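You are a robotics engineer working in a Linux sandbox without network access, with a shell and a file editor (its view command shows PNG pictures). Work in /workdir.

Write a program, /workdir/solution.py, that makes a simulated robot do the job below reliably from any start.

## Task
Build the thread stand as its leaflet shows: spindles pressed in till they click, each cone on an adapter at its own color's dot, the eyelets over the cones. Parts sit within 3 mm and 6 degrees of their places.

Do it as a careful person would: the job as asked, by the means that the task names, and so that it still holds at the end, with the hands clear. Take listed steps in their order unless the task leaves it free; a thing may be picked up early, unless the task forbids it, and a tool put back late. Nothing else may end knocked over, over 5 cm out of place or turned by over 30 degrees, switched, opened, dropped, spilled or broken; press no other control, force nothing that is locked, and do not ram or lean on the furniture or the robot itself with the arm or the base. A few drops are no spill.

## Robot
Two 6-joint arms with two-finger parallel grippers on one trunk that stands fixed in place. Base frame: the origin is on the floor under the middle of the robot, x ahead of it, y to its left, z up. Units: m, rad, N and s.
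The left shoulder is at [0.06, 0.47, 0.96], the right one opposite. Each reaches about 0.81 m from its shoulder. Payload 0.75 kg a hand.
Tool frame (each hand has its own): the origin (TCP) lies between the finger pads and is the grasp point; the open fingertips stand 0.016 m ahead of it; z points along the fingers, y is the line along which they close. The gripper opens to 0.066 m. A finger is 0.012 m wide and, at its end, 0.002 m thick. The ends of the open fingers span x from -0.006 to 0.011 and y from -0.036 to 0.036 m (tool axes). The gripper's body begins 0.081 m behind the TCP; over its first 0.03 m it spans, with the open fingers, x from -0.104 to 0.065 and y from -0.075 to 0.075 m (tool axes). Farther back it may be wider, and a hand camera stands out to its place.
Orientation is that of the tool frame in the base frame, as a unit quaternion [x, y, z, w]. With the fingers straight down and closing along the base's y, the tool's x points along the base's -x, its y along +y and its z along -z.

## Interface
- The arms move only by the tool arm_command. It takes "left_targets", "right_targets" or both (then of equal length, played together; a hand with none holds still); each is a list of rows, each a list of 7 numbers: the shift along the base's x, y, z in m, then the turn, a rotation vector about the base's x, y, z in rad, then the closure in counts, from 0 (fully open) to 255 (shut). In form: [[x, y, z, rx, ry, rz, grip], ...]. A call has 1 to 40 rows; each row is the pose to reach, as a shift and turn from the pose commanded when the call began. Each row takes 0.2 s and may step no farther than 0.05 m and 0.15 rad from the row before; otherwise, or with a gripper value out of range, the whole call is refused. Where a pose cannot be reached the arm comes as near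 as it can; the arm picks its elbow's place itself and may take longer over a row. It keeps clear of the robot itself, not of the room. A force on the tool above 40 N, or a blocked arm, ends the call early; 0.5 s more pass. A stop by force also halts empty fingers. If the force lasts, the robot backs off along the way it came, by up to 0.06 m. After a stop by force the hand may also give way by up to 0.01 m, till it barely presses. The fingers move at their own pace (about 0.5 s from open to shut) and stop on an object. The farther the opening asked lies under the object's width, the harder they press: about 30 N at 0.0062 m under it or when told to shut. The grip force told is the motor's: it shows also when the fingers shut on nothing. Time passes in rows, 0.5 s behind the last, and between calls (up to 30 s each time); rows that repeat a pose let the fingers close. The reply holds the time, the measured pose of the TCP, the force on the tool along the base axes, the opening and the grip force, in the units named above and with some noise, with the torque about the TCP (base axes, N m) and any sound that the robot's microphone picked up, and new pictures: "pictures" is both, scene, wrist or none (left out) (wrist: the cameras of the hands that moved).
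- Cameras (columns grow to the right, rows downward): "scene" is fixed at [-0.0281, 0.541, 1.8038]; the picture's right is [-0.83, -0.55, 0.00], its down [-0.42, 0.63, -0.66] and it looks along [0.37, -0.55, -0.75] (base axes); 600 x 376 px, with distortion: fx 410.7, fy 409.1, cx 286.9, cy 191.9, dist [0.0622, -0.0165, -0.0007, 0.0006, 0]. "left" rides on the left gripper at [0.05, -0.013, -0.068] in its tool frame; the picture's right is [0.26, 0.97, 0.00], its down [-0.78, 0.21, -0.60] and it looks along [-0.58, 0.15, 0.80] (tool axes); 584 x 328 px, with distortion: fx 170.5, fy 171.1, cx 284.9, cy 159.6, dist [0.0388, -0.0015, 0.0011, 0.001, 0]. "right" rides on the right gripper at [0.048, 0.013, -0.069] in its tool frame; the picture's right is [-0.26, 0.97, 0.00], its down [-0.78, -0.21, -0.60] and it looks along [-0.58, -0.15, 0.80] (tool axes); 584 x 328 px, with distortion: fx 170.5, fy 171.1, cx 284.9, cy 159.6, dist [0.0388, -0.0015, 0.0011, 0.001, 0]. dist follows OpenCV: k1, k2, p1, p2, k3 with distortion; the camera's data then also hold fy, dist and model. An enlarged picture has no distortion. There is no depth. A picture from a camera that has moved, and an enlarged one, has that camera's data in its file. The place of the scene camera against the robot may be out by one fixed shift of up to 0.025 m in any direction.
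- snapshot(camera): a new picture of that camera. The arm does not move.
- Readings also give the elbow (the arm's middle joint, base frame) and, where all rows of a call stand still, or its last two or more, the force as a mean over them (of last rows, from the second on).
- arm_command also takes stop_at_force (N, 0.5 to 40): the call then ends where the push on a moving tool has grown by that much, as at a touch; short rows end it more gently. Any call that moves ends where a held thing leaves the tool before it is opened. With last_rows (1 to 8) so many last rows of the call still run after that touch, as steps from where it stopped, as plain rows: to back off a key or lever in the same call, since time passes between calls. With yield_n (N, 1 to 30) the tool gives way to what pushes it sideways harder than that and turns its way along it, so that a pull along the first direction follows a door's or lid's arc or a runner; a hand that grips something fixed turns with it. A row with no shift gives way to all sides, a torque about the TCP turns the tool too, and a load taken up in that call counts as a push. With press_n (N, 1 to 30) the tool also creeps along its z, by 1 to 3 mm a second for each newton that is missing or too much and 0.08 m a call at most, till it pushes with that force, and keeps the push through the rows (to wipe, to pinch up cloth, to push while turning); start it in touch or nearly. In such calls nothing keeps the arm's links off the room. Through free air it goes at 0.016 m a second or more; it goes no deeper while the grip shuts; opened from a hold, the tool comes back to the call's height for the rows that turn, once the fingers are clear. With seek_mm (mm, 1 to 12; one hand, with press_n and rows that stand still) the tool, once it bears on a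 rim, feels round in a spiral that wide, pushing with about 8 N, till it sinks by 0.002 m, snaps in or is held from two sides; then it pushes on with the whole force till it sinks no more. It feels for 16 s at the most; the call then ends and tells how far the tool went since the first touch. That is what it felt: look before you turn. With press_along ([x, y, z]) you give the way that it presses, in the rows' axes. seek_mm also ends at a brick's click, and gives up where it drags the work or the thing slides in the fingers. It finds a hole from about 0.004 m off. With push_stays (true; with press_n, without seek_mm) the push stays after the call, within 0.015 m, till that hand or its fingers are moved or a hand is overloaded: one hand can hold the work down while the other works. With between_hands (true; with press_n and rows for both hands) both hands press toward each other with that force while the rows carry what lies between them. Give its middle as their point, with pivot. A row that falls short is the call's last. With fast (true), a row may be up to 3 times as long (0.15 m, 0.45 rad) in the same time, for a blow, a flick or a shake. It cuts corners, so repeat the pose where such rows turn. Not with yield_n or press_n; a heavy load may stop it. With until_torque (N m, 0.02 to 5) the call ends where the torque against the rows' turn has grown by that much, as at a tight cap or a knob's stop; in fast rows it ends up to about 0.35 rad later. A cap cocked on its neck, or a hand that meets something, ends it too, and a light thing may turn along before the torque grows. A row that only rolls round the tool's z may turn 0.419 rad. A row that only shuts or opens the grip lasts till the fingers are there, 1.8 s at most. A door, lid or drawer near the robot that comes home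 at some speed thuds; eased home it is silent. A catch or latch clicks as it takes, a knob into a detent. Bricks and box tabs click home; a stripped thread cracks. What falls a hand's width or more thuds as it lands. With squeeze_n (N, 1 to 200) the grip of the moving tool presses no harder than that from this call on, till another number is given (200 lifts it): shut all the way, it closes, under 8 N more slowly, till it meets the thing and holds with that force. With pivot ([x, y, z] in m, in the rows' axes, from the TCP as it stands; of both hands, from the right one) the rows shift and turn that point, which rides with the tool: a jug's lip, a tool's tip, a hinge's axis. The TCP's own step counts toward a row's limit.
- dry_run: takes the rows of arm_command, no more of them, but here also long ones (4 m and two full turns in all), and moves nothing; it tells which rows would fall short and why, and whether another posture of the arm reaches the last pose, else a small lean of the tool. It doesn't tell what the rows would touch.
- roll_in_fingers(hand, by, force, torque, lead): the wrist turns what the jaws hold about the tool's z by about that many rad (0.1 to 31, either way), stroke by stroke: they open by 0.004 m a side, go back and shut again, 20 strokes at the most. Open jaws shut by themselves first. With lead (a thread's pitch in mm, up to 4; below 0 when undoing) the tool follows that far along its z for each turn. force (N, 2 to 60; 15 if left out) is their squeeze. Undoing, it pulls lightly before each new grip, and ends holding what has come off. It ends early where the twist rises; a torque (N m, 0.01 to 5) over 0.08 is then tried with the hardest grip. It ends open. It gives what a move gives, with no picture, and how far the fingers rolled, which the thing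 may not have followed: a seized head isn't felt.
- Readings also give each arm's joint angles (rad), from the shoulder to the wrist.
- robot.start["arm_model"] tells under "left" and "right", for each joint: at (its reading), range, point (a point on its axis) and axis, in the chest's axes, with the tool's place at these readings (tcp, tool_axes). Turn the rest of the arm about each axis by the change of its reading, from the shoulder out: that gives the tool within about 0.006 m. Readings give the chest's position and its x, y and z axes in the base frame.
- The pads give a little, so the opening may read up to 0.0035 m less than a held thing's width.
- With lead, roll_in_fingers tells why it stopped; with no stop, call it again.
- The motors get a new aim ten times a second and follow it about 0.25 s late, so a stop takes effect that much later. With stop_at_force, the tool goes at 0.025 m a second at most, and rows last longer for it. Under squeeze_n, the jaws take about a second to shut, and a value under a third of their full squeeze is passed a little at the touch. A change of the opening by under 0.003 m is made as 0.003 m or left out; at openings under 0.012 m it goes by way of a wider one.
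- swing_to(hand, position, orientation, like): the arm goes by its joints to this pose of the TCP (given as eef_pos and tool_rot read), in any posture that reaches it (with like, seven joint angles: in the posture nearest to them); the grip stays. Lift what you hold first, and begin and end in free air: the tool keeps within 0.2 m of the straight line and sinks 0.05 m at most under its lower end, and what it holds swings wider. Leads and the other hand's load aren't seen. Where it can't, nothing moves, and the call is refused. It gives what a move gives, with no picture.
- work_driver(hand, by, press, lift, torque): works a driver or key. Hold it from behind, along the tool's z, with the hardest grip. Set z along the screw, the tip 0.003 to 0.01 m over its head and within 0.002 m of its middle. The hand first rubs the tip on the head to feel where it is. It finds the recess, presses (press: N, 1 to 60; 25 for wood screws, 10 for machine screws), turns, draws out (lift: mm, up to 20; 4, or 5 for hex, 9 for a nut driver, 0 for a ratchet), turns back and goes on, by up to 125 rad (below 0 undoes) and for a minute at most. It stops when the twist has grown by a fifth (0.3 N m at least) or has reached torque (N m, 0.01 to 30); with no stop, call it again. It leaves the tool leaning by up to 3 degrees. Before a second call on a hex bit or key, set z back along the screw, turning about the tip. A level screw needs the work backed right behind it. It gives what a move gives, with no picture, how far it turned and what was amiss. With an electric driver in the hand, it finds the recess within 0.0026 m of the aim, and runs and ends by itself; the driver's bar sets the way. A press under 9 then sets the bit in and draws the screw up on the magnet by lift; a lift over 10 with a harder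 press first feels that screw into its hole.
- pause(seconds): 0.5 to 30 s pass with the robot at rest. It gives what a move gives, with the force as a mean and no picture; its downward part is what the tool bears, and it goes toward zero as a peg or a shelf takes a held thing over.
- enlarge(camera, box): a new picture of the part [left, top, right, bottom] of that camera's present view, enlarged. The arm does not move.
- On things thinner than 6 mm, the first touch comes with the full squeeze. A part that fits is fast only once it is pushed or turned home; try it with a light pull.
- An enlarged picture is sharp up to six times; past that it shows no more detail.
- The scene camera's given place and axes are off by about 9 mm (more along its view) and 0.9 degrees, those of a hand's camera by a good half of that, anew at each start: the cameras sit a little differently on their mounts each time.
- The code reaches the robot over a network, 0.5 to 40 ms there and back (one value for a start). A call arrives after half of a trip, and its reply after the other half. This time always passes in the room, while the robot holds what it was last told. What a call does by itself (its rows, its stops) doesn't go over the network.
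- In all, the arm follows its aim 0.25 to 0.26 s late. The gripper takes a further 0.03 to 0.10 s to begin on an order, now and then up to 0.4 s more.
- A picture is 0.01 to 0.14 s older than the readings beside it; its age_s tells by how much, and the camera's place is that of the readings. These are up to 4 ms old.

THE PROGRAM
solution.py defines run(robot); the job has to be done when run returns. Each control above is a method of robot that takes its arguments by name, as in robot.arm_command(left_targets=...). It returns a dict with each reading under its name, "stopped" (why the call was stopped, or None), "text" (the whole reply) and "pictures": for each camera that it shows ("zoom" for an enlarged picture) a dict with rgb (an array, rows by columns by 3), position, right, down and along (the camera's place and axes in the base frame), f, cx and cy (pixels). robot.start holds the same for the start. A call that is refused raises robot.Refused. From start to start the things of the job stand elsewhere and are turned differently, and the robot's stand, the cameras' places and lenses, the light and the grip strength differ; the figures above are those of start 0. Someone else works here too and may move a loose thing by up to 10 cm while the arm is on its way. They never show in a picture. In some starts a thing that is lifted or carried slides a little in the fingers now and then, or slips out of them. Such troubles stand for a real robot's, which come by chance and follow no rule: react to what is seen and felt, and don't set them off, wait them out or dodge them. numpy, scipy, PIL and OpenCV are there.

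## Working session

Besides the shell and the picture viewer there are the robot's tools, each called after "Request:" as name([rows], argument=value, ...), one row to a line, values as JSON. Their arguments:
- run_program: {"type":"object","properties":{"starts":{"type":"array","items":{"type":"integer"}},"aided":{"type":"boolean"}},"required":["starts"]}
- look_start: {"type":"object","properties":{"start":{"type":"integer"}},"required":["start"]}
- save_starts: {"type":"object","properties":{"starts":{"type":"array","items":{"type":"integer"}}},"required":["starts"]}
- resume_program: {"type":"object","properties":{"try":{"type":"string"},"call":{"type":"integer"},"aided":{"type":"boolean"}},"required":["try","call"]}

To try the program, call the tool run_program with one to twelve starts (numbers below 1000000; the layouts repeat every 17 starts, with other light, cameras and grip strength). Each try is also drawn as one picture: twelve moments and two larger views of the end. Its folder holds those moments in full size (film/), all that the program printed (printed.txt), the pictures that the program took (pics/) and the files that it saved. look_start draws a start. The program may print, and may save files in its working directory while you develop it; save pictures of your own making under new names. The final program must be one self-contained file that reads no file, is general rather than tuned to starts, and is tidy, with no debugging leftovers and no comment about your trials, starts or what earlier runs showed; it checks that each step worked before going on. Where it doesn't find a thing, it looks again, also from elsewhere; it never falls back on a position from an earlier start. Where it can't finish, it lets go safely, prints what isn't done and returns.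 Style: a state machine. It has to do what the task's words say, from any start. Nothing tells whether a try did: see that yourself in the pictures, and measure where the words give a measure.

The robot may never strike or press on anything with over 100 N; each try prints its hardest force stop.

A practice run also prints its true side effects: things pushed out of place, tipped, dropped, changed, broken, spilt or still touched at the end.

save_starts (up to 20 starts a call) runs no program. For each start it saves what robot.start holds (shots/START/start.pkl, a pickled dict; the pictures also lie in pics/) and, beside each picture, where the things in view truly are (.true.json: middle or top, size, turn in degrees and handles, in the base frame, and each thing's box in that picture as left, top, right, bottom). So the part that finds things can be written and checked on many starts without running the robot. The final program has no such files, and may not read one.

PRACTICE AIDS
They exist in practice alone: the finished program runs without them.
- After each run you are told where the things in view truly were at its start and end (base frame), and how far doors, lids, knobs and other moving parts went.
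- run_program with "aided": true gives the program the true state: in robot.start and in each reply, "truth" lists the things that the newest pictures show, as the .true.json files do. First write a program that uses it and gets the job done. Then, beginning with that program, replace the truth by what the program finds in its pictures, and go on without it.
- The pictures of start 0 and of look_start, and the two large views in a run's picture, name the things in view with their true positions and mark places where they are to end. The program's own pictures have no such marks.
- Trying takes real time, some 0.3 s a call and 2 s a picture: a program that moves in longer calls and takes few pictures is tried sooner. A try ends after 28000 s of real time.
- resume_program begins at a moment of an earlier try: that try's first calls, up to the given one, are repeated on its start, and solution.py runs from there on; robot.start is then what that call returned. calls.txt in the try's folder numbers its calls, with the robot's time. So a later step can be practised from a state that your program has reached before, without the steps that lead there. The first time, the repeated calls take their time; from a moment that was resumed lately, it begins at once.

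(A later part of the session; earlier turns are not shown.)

```bash
cd /workdir; ls; ls dev runs | head -100; wc -l solution.py dev/*.py; cat v/fz0.txt | tail -40; ps aux | grep -c fuzz
```

```text
bak
data
dev
fzcode
lst.py
mont.py
pics
runs
shots
solution.py
start0
v
dev:
__pycache__
arm.py
b1.py
belief.py
bench.py
build.py
c1.py
c2.py
c3.py
c4.py
c5.py
c6.py
c7.py
c8.py
dbg.py
e1.py
e2.py
e3.py
e4.py
e5.py
ed.py
f1.py
f2.py
f3.py
f4.py
f5.py
f6.py
f7.py
final.py
fuzz.py
g1.py
g2.py
g3.py
g4.py
g5.py
g6.py
g7.py
g8.py
geo.py
harness.py
job.py
k1.py
k2.py
k3.py
kin.py
kin_006_start7.pkl
kin_old.py
kinds.py
lg.py
m1.py
m2.py
m3.py
m4.py
meas.py
ov.py
p1.py
paper.py
plan.py
pp.sh
r1.py
r2.py
r3.py
r4.py
r5.py
rp.py
s1.py
s2.py
s3.py
shapes.py
sol_dev.py
t1.py
t2.py
t3.py
t4.py
t5.py
t6.py
t7.py
top.py
tt.py
v1.py
v2.py
vis.py
vis_old.py
x1.py
xl.py

runs:
002_start1
003_start7
004_start7
005_start7
006_start7
007_start12
007_start7
008_start7
009_start0
010_start100
010_start101
011_start102
  2405 solution.py
   188 dev/arm.py
    17 dev/b1.py
   138 dev/belief.py
   307 dev/bench.py
    24 dev/build.py
    55 dev/c1.py
    19 dev/c2.py
     9 dev/c3.py
    23 dev/c4.py
     8 dev/c5.py
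    13 dev/c6.py
     9 dev/c7.py
     9 dev/c8.py
    18 dev/dbg.py
    24 dev/e1.py
    85 dev/e2.py
    18 dev/e3.py
    33 dev/e4.py
    78 dev/e5.py
     4 dev/ed.py
    12 dev/f1.py
    16 dev/f2.py
     4 dev/f3.py
    22 dev/f4.py
     8 dev/f5.py
   173 dev/f6.py
    68 dev/f7.py
  2405 dev/final.py
    47 dev/fuzz.py
    31 dev/g1.py
    25 dev/g2.py
    11 dev/g3.py
    30 dev/g4.py
    15 dev/g5.py
    24 dev/g6.py
    23 dev/g7.py
     4 dev/g8.py
    71 dev/geo.py
    94 dev/harness.py
   553 dev/job.py
    45 dev/k1.py
    22 dev/k2.py
    33 dev/k3.py
    64 dev/kin.py
    60 dev/kin_old.py
   115 dev/kinds.py
    23 dev/lg.py
    32 dev/m1.py
    51 dev/m2.py
    61 dev/m3.py
    31 dev/m4.py
    51 dev/meas.py
     9 dev/ov.py
     7 dev/p1.py
    49 dev/paper.py
   386 dev/plan.py
    17 dev/r1.py
    24 dev/r2.py
    23 dev/r3.py
     6 dev/r4.py
    12 dev/r5.py
    55 dev/rp.py
    59 dev/s1.py
    35 dev/s2.py
    44 dev/s3.py
   257 dev/shapes.py
     4 dev/sol_dev.py
    13 dev/t1.py
    11 dev/t2.py
     8 dev/t3.py
    11 dev/t4.py
    17 dev/t5.py
     8 dev/t6.py
     5 dev/t7.py
    12 dev/top.py
    13 dev/tt.py
    17 dev/v1.py
    17 dev/v2.py
   321 dev/vis.py
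   168 dev/vis_old.py
    19 dev/x1.py
    38 dev/xl.py
  9373 total
yellow  pick 0.7 R:h55 w34/48 l30 c0.4 seat 0.2 q[ 0.6 0.4 1.3 -0.1 0.9 0.1]
green c pick 0.5 R:h55 w34/48 l15 c0.5 seat 0.1 q[ 0.4 0.5 1.1 0.  1.3 -0. ]
blue co pick 0.5 R:h55 w34/48 l15 c0.5 seat 0.1 q[ 0.3 0.4 1.2 -0.  1.3 0.1]
mast    pick 2.2 R:h99 w24/38 l-45 c1.2 seat 0.8 q[ 0.5 0.3 1.4 -0.4 0.7 -2.6]
bar     pick 5.0 R:h18 w32/42 l45 c4.1 seat 0.5 q[ 0.5 0.3 1.2 -0.3 0.9 0.5]
cpu 132
#### seed 35
== L1
spindle pick 5.9 pick 5.9 19s pick 4.6 R:h41 w11/25 l60 c1.3 seat 1.2 q[ 0.5 0.6 1.4 1.2 0.6 -1.5]
spindle pick 5.7 pick 5.7 3s L:h24 w11/25 l105 c0.9 pass 2.3[ 0.13 -0.11  0.15] 5s R:h50 w11/25 l30 c1.4 seat 0.2 q[ 0.6 0.5 1.2 0.  0.9 -0. ]
spindle pick 5.9 9s R:h41 w11/25 l75 c1.3 seat 3.5 q[ 0.6 0.3 2.1 -2.7 0.5 2.8]
spindle pick 7.3 3s L:h18 w11/19 l-75 c2.0 pass 5.2[0.17 0.02 0.19] R:h40 w11/25 l30 c1.0 seat 0.2 q[ 0.5 0.2 1.7 -0.  0.7 0.1]
adapter pick 11.2 6s pick 2.4 R:h20 w22/36 l45 c1.5 seat 0.7 q[ 0.8 0.5 1.1 -0.4 0.8 0.6]
adapter pick 11.0 pick 2.0 R:h19 w22/36 l30 c1.3 seat 0.7 q[ 0.7 0.5 1.1 -0.2 1.  0.3]
adapter pick 10.8 pick 1.7 R:h19 w22/36 l15 c1.2 seat 0.4 q[ 0.5 0.5 1.  0.  1.3 -0.1]
adapter pick 10.7 L:h19 w22/36 l-30 c1.2 pass 5.8 LAY 2.4[ 0.39 -0.08] yaw50 pick 1.6 R:h19 w22/36 l0 c1.1 seat 0.4 q[ 0.4 0.6 0.9 -0.  1.7 -0.5]
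red con pick 1.1 R:h56 w34/48 l45 c0.4 seat 0.4 q[ 0.7 0.5 1.2 -0.1 0.7 0.1]
yellow  pick 0.8 R:h55 w34/48 l30 c0.4 seat 0.2 q[ 0.6 0.5 1.1 0.  1. -0. ]
green c pick 0.6 R:h55 w34/48 l15 c0.5 seat 0.1 q[ 0.5 0.5 1.  0.  1.3 -0.1]
blue co pick 0.5 R:h55 w34/48 l15 c0.5 seat 0.1 q[ 0.5 0.4 1.3 -0.  1.3 0.1]
mast    pick 2.2 R:h99 w24/38 l-45 c1.2 seat 0.7 q[ 0.7 0.5 1.1 -0.7 1.1 -2.1]
bar     pick 5.4 R:h18 w32/42 l-45 c3.3 seat 0.7 q[ 0.7 0.5 1. -0.6 1.2 -2.2]
cpu 78
#### seed 36
== L2
spindle pick 5.8 pick 5.8 3s L:h24 w11/25 l105 c0.9 pass 2.4[0.14 0.07 0.16] 7s R:h51 w11/25 l45 c1.4 seat 0.4 q[ 0.7 0.5 1.3 0.2 0.6 -0.3]
spindle pick 5.6 pick 5.6 4s L:h24 w11/25 l105 c0.9 pass 2.5[0.15 0.05 0.14] 6s R:h50 w11/25 l15 c1.4 seat 0.3 q[ 0.6 0.7 0.8 -0.  1.4 0.1]
spindle pick 9.5 2s pick 5.2 4s R:h19 w11/25 l60 c1.7 seat 2.0 q[ 0.8 0.3 1.9 -1.5 0.6 1.9]
spindle pick 9.5 L:h24 w11/25 l120 c1.7 pass 2.2[0.14 0.   0.16] R:h45 w11/25 l0 c1.4 seat 0.0 q[ 0.5 0.5 1.1 -0.  1.5 -0.1]
adapter pick 2.4 R:h20 w22/36 l45 c1.5 seat 0.7 q[ 0.8 0.6 1.1 -0.5 0.8 0.7]
adapter pick 2.0 R:h19 w22/36 l30 c1.3 seat 0.7 q[ 0.7 0.5 1.2 -0.2 1.  0.5]
adapter pick 1.6 pick 1.6 R:h19 w22/36 l15 c1.2 seat 0.4 q[ 0.5 0.5 1.1 0.  1.3 -0. ]
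adapter pick 1.5 R:h19 w22/36 l0 c1.1 seat 0.4 q[ 0.5 0.5 1. -0.  1.6 -0.4]
red con pick 1.1 R:h56 w34/48 l45 c0.5 seat 0.4 q[ 0.7 0.5 1.2 0.2 0.7 -0.3]
yellow  pick 0.7 R:h55 w34/48 l30 c0.4 seat 0.2 q[ 0.6 0.5 1.2 -0.  1.  0.1]
green c pick 0.5 R:h55 w34/48 l15 c0.5 seat 0.1 q[ 0.5 0.5 1.1 0.  1.3 -0. ]
blue co pick 0.5 R:h55 w34/48 l15 c0.5 seat 0.1 q[ 0.4 0.3 1.4 0.  1.2 -0.1]
mast    pick 2.3 R:h99 w24/38 l-45 c1.2 seat 0.7 q[ 0.7 0.5 1.1 -0.7 1.1 -2. ]
bar     pick 6.9 R:h14 w20/30 l45 c2.7 seat 1.9 q[ 0.3 0.5 0.9 0.7 1.3 -1.1]
cpu 53
2
```

```bash
cd /workdir/dev; cat job.py
```

```text
from plan import *
from enum import Enum, auto

# ---------------------------------------------------------------- the job

MOST_SETBACKS = 9
MOST_PECKS = 8
SEAT_TOLERANCE = np.array([2.5 * MM, 5 * DEG])
LOOKOUTS = {"left": (0.25, 0.05), "right": (-0.48, -0.3, -0.14)}
REST_POSTURES = {"left": [tucked(0.9), tucked(1.5), np.array([1.5, 0.3, 1.2, 0.0, 1.9, 0.0])],
                 "right": [tucked(0.0), tucked(0.3), tucked(0.6)]}


class State(Enum):
    CALIBRATE = auto()
    SURVEY = auto()
    NEXT_STEP = auto()
    PICK = auto()
    MAKE_ROOM = auto()
    HAND_OVER = auto()
    LINE_UP = auto()
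    PRESS_HOME = auto()
    CHECK_SEAT = auto()
    RECOVER = auto()
    SET_DOWN = auto()
    FINISH = auto()
    END = auto()


class Setback(Exception):
    """A move did not do what it was meant to."""


@dataclass(eq=False)
class Step:
    """One part to fit, and onto which earlier step's part (else the base)."""
    name: str
    host: "Step"
    seat: np.ndarray  # its pose on the host
    lead: float  # how far it slides on
    funnel: float  # how far off its line it is still guided on
    play: float  # how much it can tilt once it is home
    pushes: tuple  # the forces to try, in turn
    skirt: float = 0.0  # how far it comes down over its host before it is guided
    part: Thing = None

    @property
    def clicks(self):
        return self.name == "spindle"

    @property
    def true_seat(self):
        """Its pose on the base, with nothing askew."""
        return self.host.true_seat @ self.seat if self.host else self.seat

    def place(self, base):
        """Where its part is to end."""
        host = self.host
        return (base.pose if not host else host.part.pose if host.part else host.place(base)) @ self.seat


def leaflet_steps(colours):
    flange, shank = shift(z=FLANGE), SPINDLE_TOP - FLANGE
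    spindles = [Step("spindle", None, shift(*hole), PEG, 1.2 * MM, 0.2 * DEG, (10, 15, 20, 24, 28, 31))
                for hole in HOLES]
    adapters = [Step("adapter", spindle, flange, shank, 2.3 * MM, DEG, (4, 8, 12)) for spindle in spindles]
    cones = [Step(colour + " cone", spindle, flange, ADAPTER_TOP, 2.9 * MM, DEG, (4, 8), shank - ADAPTER_TOP)
             for colour, spindle in zip(colours, spindles)]
    mast = Step("mast", None, shift(*SOCKET_FLOOR), SOCKET_DEPTH, 1.9 * MM, 0.7 * DEG, (6, 12, 18, 24))
    bar = Step("bar", mast, shift(z=MAST_SHOULDER), MAST_TOP - MAST_SHOULDER, 1.5 * MM, DEG, (5, 10, 16, 22))
    return spindles + adapters + cones + [mast, bar]


class Builder:
    """The state machine; each state is the method of that name, and returns the next state."""

    def __init__(self, robot):
        self.bench, self.state, self.setbacks = Bench(robot), State.CALIBRATE, 0
        self.steps, self.step, self.part, self.twist = [], None, None, np.eye(4)

    def advance(self):
        try:
            self.state = getattr(self, self.state.name.lower())()
        except Exception as setback:  # A refused call or a failed computation is a setback like any other.
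            print(f"{self.state.name.lower()}: {setback}")
            self.setbacks += 1
            self.state = State.RECOVER if self.setbacks < MOST_SETBACKS + 4 else State.END

    # ---- states

    def calibrate(self):
        for arm in self.bench.arms:
            self.bench.calibrate_hand(arm)
            arm.travel([arm.posture, self.rest_posture(arm)])
        return State.SURVEY

    def survey(self):
        bench = self.bench
        for camera, picture in self.views():
            bench.study(camera, picture)
            if bench.one("base") and not self.steps:
                colours = bench.dot_colours(camera, picture)
                self.steps = leaflet_steps(colours) if colours else []
        if not (bench.one("base") and self.steps):
            raise Setback("the base and its dots are not to be seen")
        return self.onward()

    def next_step(self):
        self.step, self.part, self.setbacks = self.due, None, 0
        for arm in self.bench.arms:
            arm.clicked = False
        return State.PICK if self.step else State.FINISH

    def pick(self):
        option = NO_OPTION
        for part in self.bench.loose(self.step.name):
            option = self.plan(part).picking(option, aside=self.step is not self.due)
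        if not option.choice:
            return State.MAKE_ROOM
        self.part, arm, grip = option.choice
        self.park(self.bench.other(arm))
        self.take_hold(arm, grip)
        self.glide(arm, shift(z=LIFT) @ arm.pose)
        self.check_hold(arm)
        return self.onward()

    def make_room(self):
        """Turn to a tall part of a later step that stands in the way, to lay it aside."""
        bench, wanted = self.bench, self.bench.loose(self.due.name)
        hindrances = [(np.linalg.norm((thing.middle - part.middle)[:2]) - thing.corners[:, 2].max() + TABLE, k)
                      for k, step in enumerate(self.steps) for thing in bench.loose(step.name) for part in wanted
                      if step.name != self.due.name and thing.middle[2] > TABLE + 0.03]
        if self.step is not self.due or not hindrances or min(hindrances)[0] > 0.02:
            self.step = self.due
            raise Setback(f"no {self.step.name} is within sight and reach")
        self.step = self.steps[min(hindrances)[1]]
        return State.PICK

    def hand_over(self):
        giver, taker = self.holder, self.bench.other(self.holder)
        option = self.plan(self.part).passing(giver, giver.grip)
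        if not option.choice:
            return State.SET_DOWN
        meeting, grip = option.choice
        self.park(taker)
        self.go(giver, meeting @ giver.grip.pose)
        self.check_hold(giver)
        self.take_hold(taker, grip)
        self.let_go(giver)
        self.park(giver)
        self.check_hold(taker)
        return self.onward()

    def line_up(self):
        """Bring the part over its seat, and dab it down from just above until it goes on."""
        bench, arm, step = self.bench, self.holder, self.step
        self.twist = inv(self.target) @ self.plan(self.part).seating(arm.grip).choice
        self.go(arm, self.tool_over_seat(step.lead + step.skirt + HOVER))
        self.check_hold(arm)
        bench.review(arm.camera, arm.camera.take(), [bench.one("base")])
        if not bench.one("base"):
            raise Setback("the base is not where it was")
        self.sight(bench.overview)
        self.sight(arm.camera)
        if step.skirt:
            self.glide(arm, self.tool_over_seat(step.lead + step.skirt + HOVER / 2))
            self.glide(arm, self.tool_over_seat(step.lead + HOVER), free=False)
        arm.clicked = False
        for peck in range(MOST_PECKS):
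            aside = (rot(EZ * 2.4 * peck) @ EX)[:2] * 0.3 * step.funnel * peck ** 0.75
            self.poise(arm, aside)
            if self.dab(arm, aside):
                return State.PRESS_HOME
        raise Setback(f"the {step.name} does not go on")

    def press_home(self):
        """Slide the part on and push it home, harder and harder unless it slides in the fingers."""
        arm, step, give = self.fitter, self.step, 3 * MM
        if not arm.load:
            low_grip = step.clicks and self.plan(self.part).pressing().choice
            self.take_hold(arm, low_grip or arm.grip)
            self.check_hold(arm)
            if not self.is_on:
                self.glide(arm, shift(z=HOVER) @ arm.pose)
                return State.LINE_UP
            give = 12 * MM if low_grip else give
        lowest = arm.pose[2, 3] - max(self.height, 0) - give
        for _ in range(6):
            if arm.clicked or self.height < MM or not self.sink(arm, min(self.height, HOVER)):
                break
        for force in () if arm.clicked else step.pushes:
            posture = joints_for(arm.side, self.tool_over_seat(self.height))
            if not arm.push(posture, self.target[:3, 3], -EZ * force) or arm.clicked or arm.pose[2, 3] < lowest:
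                break
            if self.look(arm) and (self.height < 1.7 * MM and not step.clicks or self.off_line() > 4 * MM):
                break
        arm.relax()
        if not (arm.clicked or self.is_on):
            raise Setback(f"the {step.name} does not go on")
        if step.name == "bar":
            self.straighten(arm)
        self.leave_on_seat()
        self.let_go(arm)
        return State.CHECK_SEAT

    def check_seat(self):
        part, step = self.part, self.step
        for camera in self.inspections():
            self.sight(camera)
            if part.quality and self.height_doubt < 0.8 * MM and self.is_home:
                break
        if not part.quality:
            self.bench.miss(part)
            raise Setback(f"the {step.name} is not to be seen on its seat")
        if not self.is_home:
            raise Setback(f"the {step.name} is not home")
        part.put(step.seat, spread((0.3 * MM, 0.3 * MM, 0.2 * MM), step.play), self.host)
        step.part = part
        return State.NEXT_STEP

    def recover(self):
        bench = self.bench
        if self.holder and self.holder.width < EMPTY:
            self.holder.load = None
            if bench.one("base") and self.off_line() < 8 * MM:
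                self.leave_on_seat()
                self.come_clear(self.fitter)
                return State.CHECK_SEAT
            self.give_up_for_lost()
        for arm in sorted(bench.arms, key=lambda arm: arm is self.holder):
            self.come_clear(arm)
        if self.setbacks >= MOST_SETBACKS:
            return State.SET_DOWN if self.holder else State.FINISH
        if self.holder:
            bench.study(bench.overview, bench.panorama())
            fit_to_go_on = self.setbacks % 2 and bench.one("base") and self.sight_load(self.holder)
            return self.onward() if fit_to_go_on else State.SET_DOWN
        return State.SURVEY if self.setbacks > 1 or not self.step or bench.mislaid() else self.onward()

    def set_down(self):
        """Lay the part on the table, to be picked up afresh."""
        arm, part = self.holder, self.part
        self.park(self.bench.other(arm))
        place = self.plan(part).laying(arm).choice
        if place is None:
            raise Setback(f"there is no room to lay the {part.kind.name} down")
        self.go(arm, shift(z=LIFT) @ place @ inv(part.local))
        if arm.width < EMPTY:
            raise Setback(f"the {part.kind.name} has slipped out of the hand")
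        self.sight_load(arm)
        self.glide(arm, shift(z=-MM) @ place @ inv(part.local), 0.006, free=False)
        part.put(place, part.kind.doubt(place, 5 * MM))
        self.let_go(arm)
        self.bench.study(arm.camera, arm.camera.take())
        self.step, self.part, self.setbacks = self.due, None, self.setbacks + 1
        return State.PICK if self.setbacks < MOST_SETBACKS else State.FINISH

    def finish(self):
        for arm in self.bench.arms:
            self.park(arm)
        return State.END

    # ---- where the part is, and where it is to go

    @property
    def holder(self):
        return next((arm for arm in self.bench.arms if arm.load), None)

    @property
    def due(self):
        return next((step for step in self.steps if not step.part), None)

    @property
    def host(self):
        return self.step.host.part if self.step.host else self.bench.one("base")

    @property
    def target(self):
        return self.step.place(self.bench.one("base"))

    @property
    def fitter(self):
        return nearest_arm(self.bench, self.target)

    @property
    def height(self):
        return (inv(self.target) @ self.part.pose)[2, 3]

    @property
    def height_doubt(self):
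        return self.bench.belief.relation(self.part, self.host)[1][2, 2] ** 0.5

    @property
    def is_on(self):
        """Whether the part has slid on too far to be merely standing on the rim."""
        return self.step.lead - self.height > min(self.step.lead / 4.5, 6 * MM) and self.off_line() < 4 * MM

    @property
    def is_home(self):
        """Whether the part sits in its place; a click that isn't heard is only trusted after further presses."""
        miss = gap(self.part.local, self.step.seat @ self.twist)
        miss[2] = max(miss[2], 0)
        caught = not self.step.clicks or self.fitter.clicked or self.setbacks > 1 and miss[2] < 0.6 * MM
        plumb = self.step.name != "bar" or self.setbacks > 1 or self.lean > -1.5 * MM
        return caught and plumb and (np.linalg.norm(miss.reshape(2, 3), axis=1) < SEAT_TOLERANCE).all()

    @property
    def lean(self):
        """How far the part is behind its true place on the base."""
        return (inv(self.bench.one("base").pose @ self.step.true_seat) @ self.part.pose)[0, 3]

    def off_line(self, aside=(0, 0)):
        """How far sideways the end that goes on first is off its line."""
        tip = EZ * -PEG if self.step.clicks else np.zeros(3)
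        return np.linalg.norm(apply(inv(self.target) @ self.part.pose, tip)[:2] - aside)

    def tool_over_seat(self, height, aside=(0, 0)):
        return self.target @ shift(*aside, height) @ self.twist @ inv(self.part.local)

    def plan(self, part):
        return Plan(self.bench, part, self.target, self.step.lead + self.step.skirt)

    def onward(self):
        """The state that takes the job on from where the part is now."""
        if not self.step:
            return State.NEXT_STEP
        if self.part and self.part.parent and self.part.misses and not self.holder:
            self.give_up_for_lost()
        if not (self.part and self.part.parent):
            return State.PICK
        if not self.holder:
            return State.CHECK_SEAT if self.is_home else State.PRESS_HOME
        if self.step is not self.due:
            return State.SET_DOWN
        if self.holder is not self.fitter:
            return State.HAND_OVER
        return State.SET_DOWN if self.plan(self.part).seating(self.holder.grip).choice is None else State.LINE_UP

    def leave_on_seat(self):
        """Once it is let go, the part stays as high as it is or slides down."""
        half = np.clip(self.height, 0, self.step.lead) / 2
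        unsure = half + min(2 * self.height_doubt, 2 * MM) + (2 if self.step.clicks else 0.6) * MM
        doubt = spread((0.4 * MM, 0.4 * MM, unsure), 2 * DEG)
        self.part.put(self.step.seat @ self.twist @ shift(z=half), doubt, self.host)
        self.part.quality = 0.0
        self.allow_for_touch()

    def allow_for_touch(self):
        """A touch may have shifted the base, and tilted the host within its play."""
        self.bench.one("base").loosen(spread((0.4 * MM, 0.4 * MM, 0), (0, 0, 0.2 * DEG)))
        if self.step.host:
            self.host.loosen(spread(0, self.step.host.play))

    def give_up_for_lost(self):
        place = self.part.kind.settled(self.part.pose, TABLE)
        self.part.put(place, self.part.kind.doubt(place, 8 * MM))
        self.bench.miss(self.part)

    # ---- moves

    def go(self, arm, goal):
        """Travel to a tool pose or a posture, round whatever is in the way."""
        goal = joints_for(arm.side, goal) if goal.ndim == 2 else goal
        way = route(self.bench, arm, goal) if np.isfinite(strain(goal)) else None
        if way is None:
            raise Setback(f"there is no free way for the {arm.side} hand")
        if not arm.travel(way):
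            raise Setback(f"the {arm.side} hand was stopped on its way")

    def glide(self, arm, goal, step=0.012, free=True):
        if not arm.glide(goal, step, free):
            raise Setback(f"the {arm.side} hand was stopped")

    def poise(self, arm, aside):
        """Bring the part to just over its seat, or a little aside of that, stroke by stroke."""
        held_up = 0
        for leeway in np.array([0.4, 0.5, 0.55, 0.65, 0.8, 1.0]) * self.step.funnel:
            goal = self.tool_over_seat(self.step.lead + 3 * MM, aside)
            arrived = np.linalg.norm(gap(goal, arm.pose)[:3]) < 2 * HOVER and arm.come_down(goal)
            held_up = held_up + 1 if arm.pose[2, 3] - goal[2, 3] > 4 * MM else 0
            if not arrived or held_up > 2:
                raise Setback(f"the {self.step.name} cannot be brought over its seat")
            if not self.look(arm):
                raise Setback(f"the {self.step.name} is not in the hand as it was")
            if self.off_line(aside) < leeway:
                return

    def dab(self, arm, aside):
        """Lower the part until it goes on, or is held up and slides off its line; tells whether it is on."""
        step = self.step
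        for depth in np.array([5, 6, 6, 6]) * MM:
            went_down = self.sink(arm, depth)
            self.allow_for_touch()
            if arm.clicked or self.look(arm) and self.is_on:
                return True
            if not went_down and min(self.off_line(), self.off_line(aside)) > step.funnel + 0.3 * MM:
                return False
        return step.clicks and self.height < step.lead - MM

    def straighten(self, arm):
        """The mast has play in its socket and, under the bar, stays tipped forward if left so; draw it upright."""
        for back in np.array([1, 2.2, 3.4]) * MM:
            upright = self.bench.one("base").pose @ self.step.true_seat @ shift(x=back, z=-MM)
            self.glide(arm, upright @ inv(self.part.local), free=False)
            self.allow_for_touch()
            self.sight(self.bench.overview)
            if self.lean > -0.5 * MM:
                return

    def sink(self, arm, depth):
        """Aim the hand that much lower; tells whether it went, or was held up."""
        level = arm.pose[2, 3]
        if not arm.sink(depth):
            raise Setback(f"the {arm.side} hand was stopped")
        return level - arm.pose[2, 3] > 0.45 * depth

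    def rest_posture(self, arm):
        """The posture at rest that hides least of the table from the fixed camera."""
        table = np.array([(x, y, TABLE) for x in np.arange(0.3, 0.7, 0.04) for y in np.arange(-0.68, 0.42, 0.04)])
        eye = self.bench.overview.pose[:3, 3]
        return min(REST_POSTURES[arm.side], key=lambda q: hidden_by(arm.body(q), eye, table, 0.005).sum() // 4)

    def park(self, arm):
        rest = self.rest_posture(arm)
        if sweep(arm.posture, rest) > 0.05:
            self.go(arm, rest)

    def come_clear(self, arm):
        """Lift the load off whatever it is close to, or draw the empty hand back from it."""
        if not arm.load and arm.closure == SHUT and arm.width > EMPTY:
            arm.open_to(arm.width + 0.012)
        for _ in range(4):
            goal = shift(z=0.025) @ arm.pose if arm.load else arm.pose @ shift(z=-0.025)
            crowded = space_for(self.bench, arm).crowding(laden(arm, arm.posture), ON_THE_WAY) > 0.5
            if crowded and np.isfinite(strain(joints_for(arm.side, goal))):
                arm.glide(goal, free=False)

    def take_hold(self, arm, grip):
        bench, part, camera = self.bench, self.part, arm.camera
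        self.go(arm, part.pose @ grip.pose @ shift(z=-STAND_OFF))
        arm.open_to(grip.opening)
        picture = camera.take()
        landmarks = [thing for thing in bench.things if thing is not part and thing.kind.roughness < MM]
        bench.review(camera, picture, landmarks)
        nudges = [self.holder.slip_doubt(4) if self.holder else spread(2 * MM, 8 * DEG) if part.parent
                  else part.kind.doubt(part.pose, 5 * MM) + spread(0, DEG)]
        if not bench.track(camera, picture, part, nudges):
            if not self.holder:
                bench.miss(part)
                bench.look_for(camera, picture, bench.mislaid())
            raise Setback(f"the {part.kind.name} is not where it was")
        bench.look_for(camera, picture, bench.mislaid())
        space, stages = space_for(bench, arm, part), backing(arm.side, part.pose @ grip.pose, grip.opening)
        if any(space.crowding(parts, AT_WORK * (0, 1)) >= 1 for parts in stages):
            raise Setback(f"there is no room to grip the {part.kind.name}")
        self.glide(arm, part.pose @ grip.pose @ shift(z=-0.024))
        if not bench.track(camera, camera.take(part.corners), part, nudges):
            raise Setback(f"the {part.kind.name} is not where it was")
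        for _ in range(3):
            self.glide(arm, part.pose @ grip.pose, 0.006)
            if np.linalg.norm(gap(arm.pose, part.pose @ grip.pose)[:3]) < 2 * MM:
                break
        held = inv(arm.pose) @ part.pose
        arm.open_to(0)
        if not max(grip.width - 4.5 * MM, EMPTY) < arm.width < grip.width + 2 * MM:
            raise Setback(f"the fingers closed to {arm.width / MM:.1f} mm")
        held[:3, 3] -= EY * apply(held @ grip.pose, (PAD_MIDDLE, 0, 0.006))[1]
        part.put(held, spread(0, 0), arm)
        arm.load, arm.grip = part, grip
        part.loosen(arm.slip_doubt())

    def let_go(self, arm):
        arm.load = None
        arm.open_to(arm.grip.opening)
        self.glide(arm, arm.pose @ shift(z=-STAND_OFF))

    # ---- looks

    def views(self):
        """Pictures of the whole table from the fixed camera, then of its parts from the hands; elsewhere each time."""
        bench = self.bench
        for arm in bench.arms:
            self.park(arm)
        yield bench.overview, bench.panorama()
        stray = rot(EZ * 2.4 * self.setbacks) @ EX * 0.06 * bool(self.setbacks)
        for arm in bench.arms:
            arm.open_to(OPEN)
            for y in LOOKOUTS[arm.side]:
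                point = np.array([bench.front + 0.11, y, TABLE]) + stray
                if self.look_from_above(arm, point):
                    yield arm.camera, arm.camera.take(box_corners(point - (0.11, 0.17, 0), point + (0.17, 0.17, 0)))
                    if not bench.complete():
                        yield arm.camera, arm.camera.take()
            self.park(arm)

    def inspections(self):
        """The cameras to look at the seat with, each as soon as it is in place."""
        arm = self.fitter
        yield arm.camera
        yield self.bench.overview
        if self.look_from_above(arm, self.part.middle):
            yield arm.camera
        self.park(arm)
        yield self.bench.overview

    def look_from_above(self, arm, point):
        posture = lookout(space_for(self.bench, arm), arm, point)
        if posture is not None:
            self.go(arm, posture)
        return posture is not None

    def sight_load(self, arm):
        """Measure how the load sits between the fingers, unless they hide it; tells whether all is well."""
        part, camera, slips = arm.load, arm.camera, [arm.slip_doubt(times) for times in (2, 4, 8)]
        downhill = unit(-arm.pose[2, :3] * (1, 0, 1))
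        slides = [np.r_[downhill * length * MM, 0, 0, 0] for length in (7, 14, 21, 29)]
        for points in (np.r_[part.corners, part.corners - EZ * 0.012], None):
            picture = camera.take(points)
            hidden = self.bench.in_view(camera, picture, part) < 0.1
            if self.bench.track(camera, picture, part, slips, slides):
                arm.grip = arm.grip._replace(pose=inv(part.local))
                return True
        return hidden

    def check_hold(self, arm):
        if arm.width < EMPTY or not self.sight_load(arm):
            raise Setback(f"the {self.part.kind.name} is not in the hand as it was")

    def look(self, arm):
        """Sight the seat from the hand, and from the fixed camera too if that leaves the part's height in doubt."""
        seen = self.sight(arm.camera)
        if seen and self.height_doubt > 0.9 * MM:
            self.sight(self.bench.overview)
        return seen

    def sight(self, camera):
        """Measure the part and what it goes on in one picture; tells whether the part was seen."""
        bench, mouth = self.bench, apply(self.target, EZ * self.step.lead)
        picture = camera.take(np.r_[self.part.corners, box_corners(mouth - (0.04, 0.05, 0), mouth + (0.04, 0.05, 0))])
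        for thing in dict.fromkeys((bench.one("base"), self.host)):
            if bench.in_view(camera, picture, thing) > 0.1:
                bench.measure(camera, picture, thing)
        slip = self.holder.slip_doubt(2) if self.holder else spread(MM, 1.5 * DEG)
        slips = [slip] if camera.arm or not self.part.kind.round else []
        return bench.in_view(camera, picture, self.part) > 0.1 and bench.track(camera, picture, self.part, slips)


def run(robot):
    builder = Builder(robot)
    while builder.state is not State.END:
        builder.advance()
    undone = [step.name for step in builder.steps if not step.part] if builder.steps else ["everything"]
    print("not fitted: " + ", ".join(undone) if undone else "the thread stand is built")
```

```bash
cd /workdir; cat runs/036_start306/printed.txt; ls runs/036_start306 runs/036_start306/film; ls runs/036_start306/pics | wc -l; head -c 5000 runs/036_start306/calls.txt
```

```text
line_up: the right hand was stopped on its way
check_seat: the spindle is not to be seen on its seat
line_up: the spindle is not in the hand as it was
line_up: the spindle cannot be brought over its seat
make_room: no spindle is within sight and reach
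make_room: no spindle is within sight and reach
make_room: no spindle is within sight and reach
make_room: no spindle is within sight and reach
make_room: no spindle is within sight and reach
make_room: no spindle is within sight and reach
make_room: no spindle is within sight and reach
make_room: no spindle is within sight and reach
make_room: no spindle is within sight and reach
not fitted: spindle, adapter, adapter, adapter, adapter, red cone, yellow cone, green cone, blue cone, mast, bar
runs/036_start306:
calls.txt
film
film.png
pics
printed.txt
solution.py

runs/036_start306/film:
00_0s.png
01_47s.png
02_77s.png
03_126s.png
04_178s.png
05_259s.png
06_334s.png
07_463s.png
08_547s.png
09_651s.png
10_721s.png
11_826s.png
536
1 0.0 s snapshot
2 0.3 s enlarge
3 8.4 s arm_command
4 8.4 s snapshot
5 8.7 s enlarge
6 12.1 s arm_command
7 12.2 s snapshot
8 12.2 s enlarge
9 12.2 s enlarge
10 12.3 s enlarge
11 12.3 s enlarge
12 12.4 s enlarge
13 12.4 s enlarge
14 25.4 s arm_command
15 30.2 s arm_command
16 30.2 s enlarge
17 33.3 s arm_command
18 33.3 s enlarge
19 41.0 s arm_command
20 41.9 s arm_command
21 44.1 s arm_command
22 44.1 s enlarge
23 47.1 s arm_command
24 47.1 s enlarge
25 49.7 s arm_command
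26 49.8 s enlarge
27 54.1 s arm_command
28 62.5 s arm_command
29 63.7 s arm_command
30 63.7 s snapshot
31 66.0 s arm_command
32 66.0 s enlarge
33 68.3 s arm_command
34 69.5 s arm_command
35 71.4 s arm_command
36 71.4 s enlarge
37 77.1 s arm_command
38 78.8 s arm_command
39 80.7 s arm_command
40 80.7 s enlarge
41 81.1 s enlarge
42 86.2 s arm_command
43 86.2 s enlarge
44 90.3 s arm_command
45 90.4 s enlarge
46 90.6 s snapshot
47 90.7 s enlarge
48 90.7 s enlarge
49 90.8 s enlarge
50 90.8 s enlarge
51 90.8 s enlarge
52 90.9 s enlarge
53 95.2 s arm_command
54 100.6 s arm_command
55 100.6 s enlarge
56 103.7 s arm_command
57 103.7 s enlarge
58 112.2 s arm_command
59 113.6 s arm_command
60 115.9 s arm_command
61 116.0 s enlarge
62 118.4 s arm_command
63 118.4 s enlarge
64 121.0 s arm_command
65 121.0 s enlarge
66 125.8 s arm_command
67 149.9 s arm_command
68 151.2 s arm_command
69 152.4 s arm_command
70 152.4 s snapshot
71 154.4 s arm_command
72 154.4 s enlarge
73 156.8 s arm_command
74 158.1 s arm_command
75 159.5 s arm_command
76 160.6 s arm_command
77 162.6 s arm_command
78 162.6 s enlarge
79 167.5 s arm_command
80 167.5 s enlarge
81 168.5 s snapshot
82 168.7 s enlarge
83 168.9 s enlarge
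84 171.7 s arm_command
85 171.8 s enlarge
86 174.8 s arm_command
87 174.8 s enlarge
88 177.8 s arm_command
89 177.8 s enlarge
90 180.1 s arm_command
91 181.9 s arm_command
92 183.6 s arm_command
93 185.4 s arm_command
94 185.4 s snapshot
95 185.4 s enlarge
96 185.5 s enlarge
97 185.5 s enlarge
98 185.6 s enlarge
99 185.6 s enlarge
100 185.6 s enlarge
101 189.9 s enlarge
102 191.4 s snapshot
103 204.1 s arm_command
104 207.7 s arm_command
105 207.7 s enlarge
106 209.3 s snapshot
107 211.3 s snapshot
108 211.3 s enlarge
109 211.7 s enlarge
110 213.8 s arm_command
111 213.9 s snapshot
112 213.9 s enlarge
113 214.0 s enlarge
114 214.0 s enlarge
115 214.0 s enlarge
116 214.1 s enlarge
117 214.1 s enlarge
118 229.5 s arm_command
119 233.2 s arm_command
120 233.2 s enlarge
121 234.4 s snapshot
122 240.9 s arm_command
123 242.1 s arm_command
124 244.2 s arm_command
125 244.2 s snapshot
126 258.8 s arm_command
127 259.7 s arm_command
128 265.3 s arm_command
129 266.6 s arm_command
130 266.6 s snapshot
131 269.3 s arm_command
132 269.3 s enlarge
133 271.4 s arm_command
134 272.6 s arm_command
135 274.5 s arm_command
136 274.6 s enlarge
137 299.2 s arm_command
138 299.2 s enlarge
139 309.0 s arm_command
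140 310.1 s arm_command
141 311.1 s arm_command
142 311.1 s snapshot
143 313.6 s arm_command
144 313.6 s enlarge
145 315.9 s arm_command
146 317.1 s arm_command
147 318.2 s arm_command
148 320.4 s arm_command
149 326.5 s arm_command
150 326.5 s enlarge
151 333.6 s arm_command
152 333.7 s enlarge
153 334.6 s snapshot
154 334.8 s enlarge
155 334.9 s enlarge
156 337.6 s arm_command
157 337.7 s enlarge
158 340.6 s arm_command
159 340.6 s enlarge
160 342.1 s arm_command
161 342.1 s enlarge
162 343.7 s arm_command
163 343.7 s enlarge
164 345.2 s arm_command
165 346.5 s arm_command
166 347.9 s arm_command
167 347.9 s enlarge
168 349.4 s arm_command
169 349.4 s enlarge
170 351.0 s arm_command
171 351.9 s arm_command
172 353.0 s arm_command
173 355.2 s arm_command
174 355.2 s enlarge
175 361.2 s arm_command
176 368.9 s arm_command
177 369.8 s arm_command
178 369.8 s snapshot
179 372.8 s arm_command
180 372.8 s enlarge
181 374.9 s arm_command
182 376.3 s arm_command
183 377.4 s arm_command
184 379.4 s arm_command
185 379.4 s enlarge
186 386.0 s arm_command
187 386.1 s enlarge
188 391.8 s arm_command
189 392.7 s arm_command
190 392.7 s snapshot
191 395.2 s arm_command
192 395.3 s enlarge
193 397.4 s arm_command
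194 398.5 s arm_command
195 399.7 s arm_command
196 401.8 s arm_command
197 409.4 s arm_command
198 409.5 s enlarge
199 416.0 s arm_command
200 416.0 s enlarge
201 417.1 s snapshot
202 417.3 s enlarge
203 417.4 s enlarge
204 420.1 s arm_command
205 420.2 s enlarge
206 423.1 s arm_command
207 423.1 s enlarge
208 426.1 s arm_command
209 426.1 s enlarge
210 427.6 s arm_command
211 427.6 s enlarge
212 429.2 s arm_command
213 429.2 s enlarge
214 430.7 s arm_command
215 432.1 s arm_command
216 432.1 s enlarge
217 433.6 s arm_command
218 433.7 s enlarge
219 435.2 s arm_command
220 435.9 s arm_command
221 437.1 s arm_command
222 439.2 s arm_command
223 439.2 s enlarge
224 446.1 s arm_command
225 447.0 s arm_command
226 447.0 s snapshot
227 449.9 s arm_command
228 449.9 s enlarge
229 452.2 s arm_command
230 453.5 s arm_command
231 454.7 s arm_command
232 456.6 s arm_command
233 456.6
```

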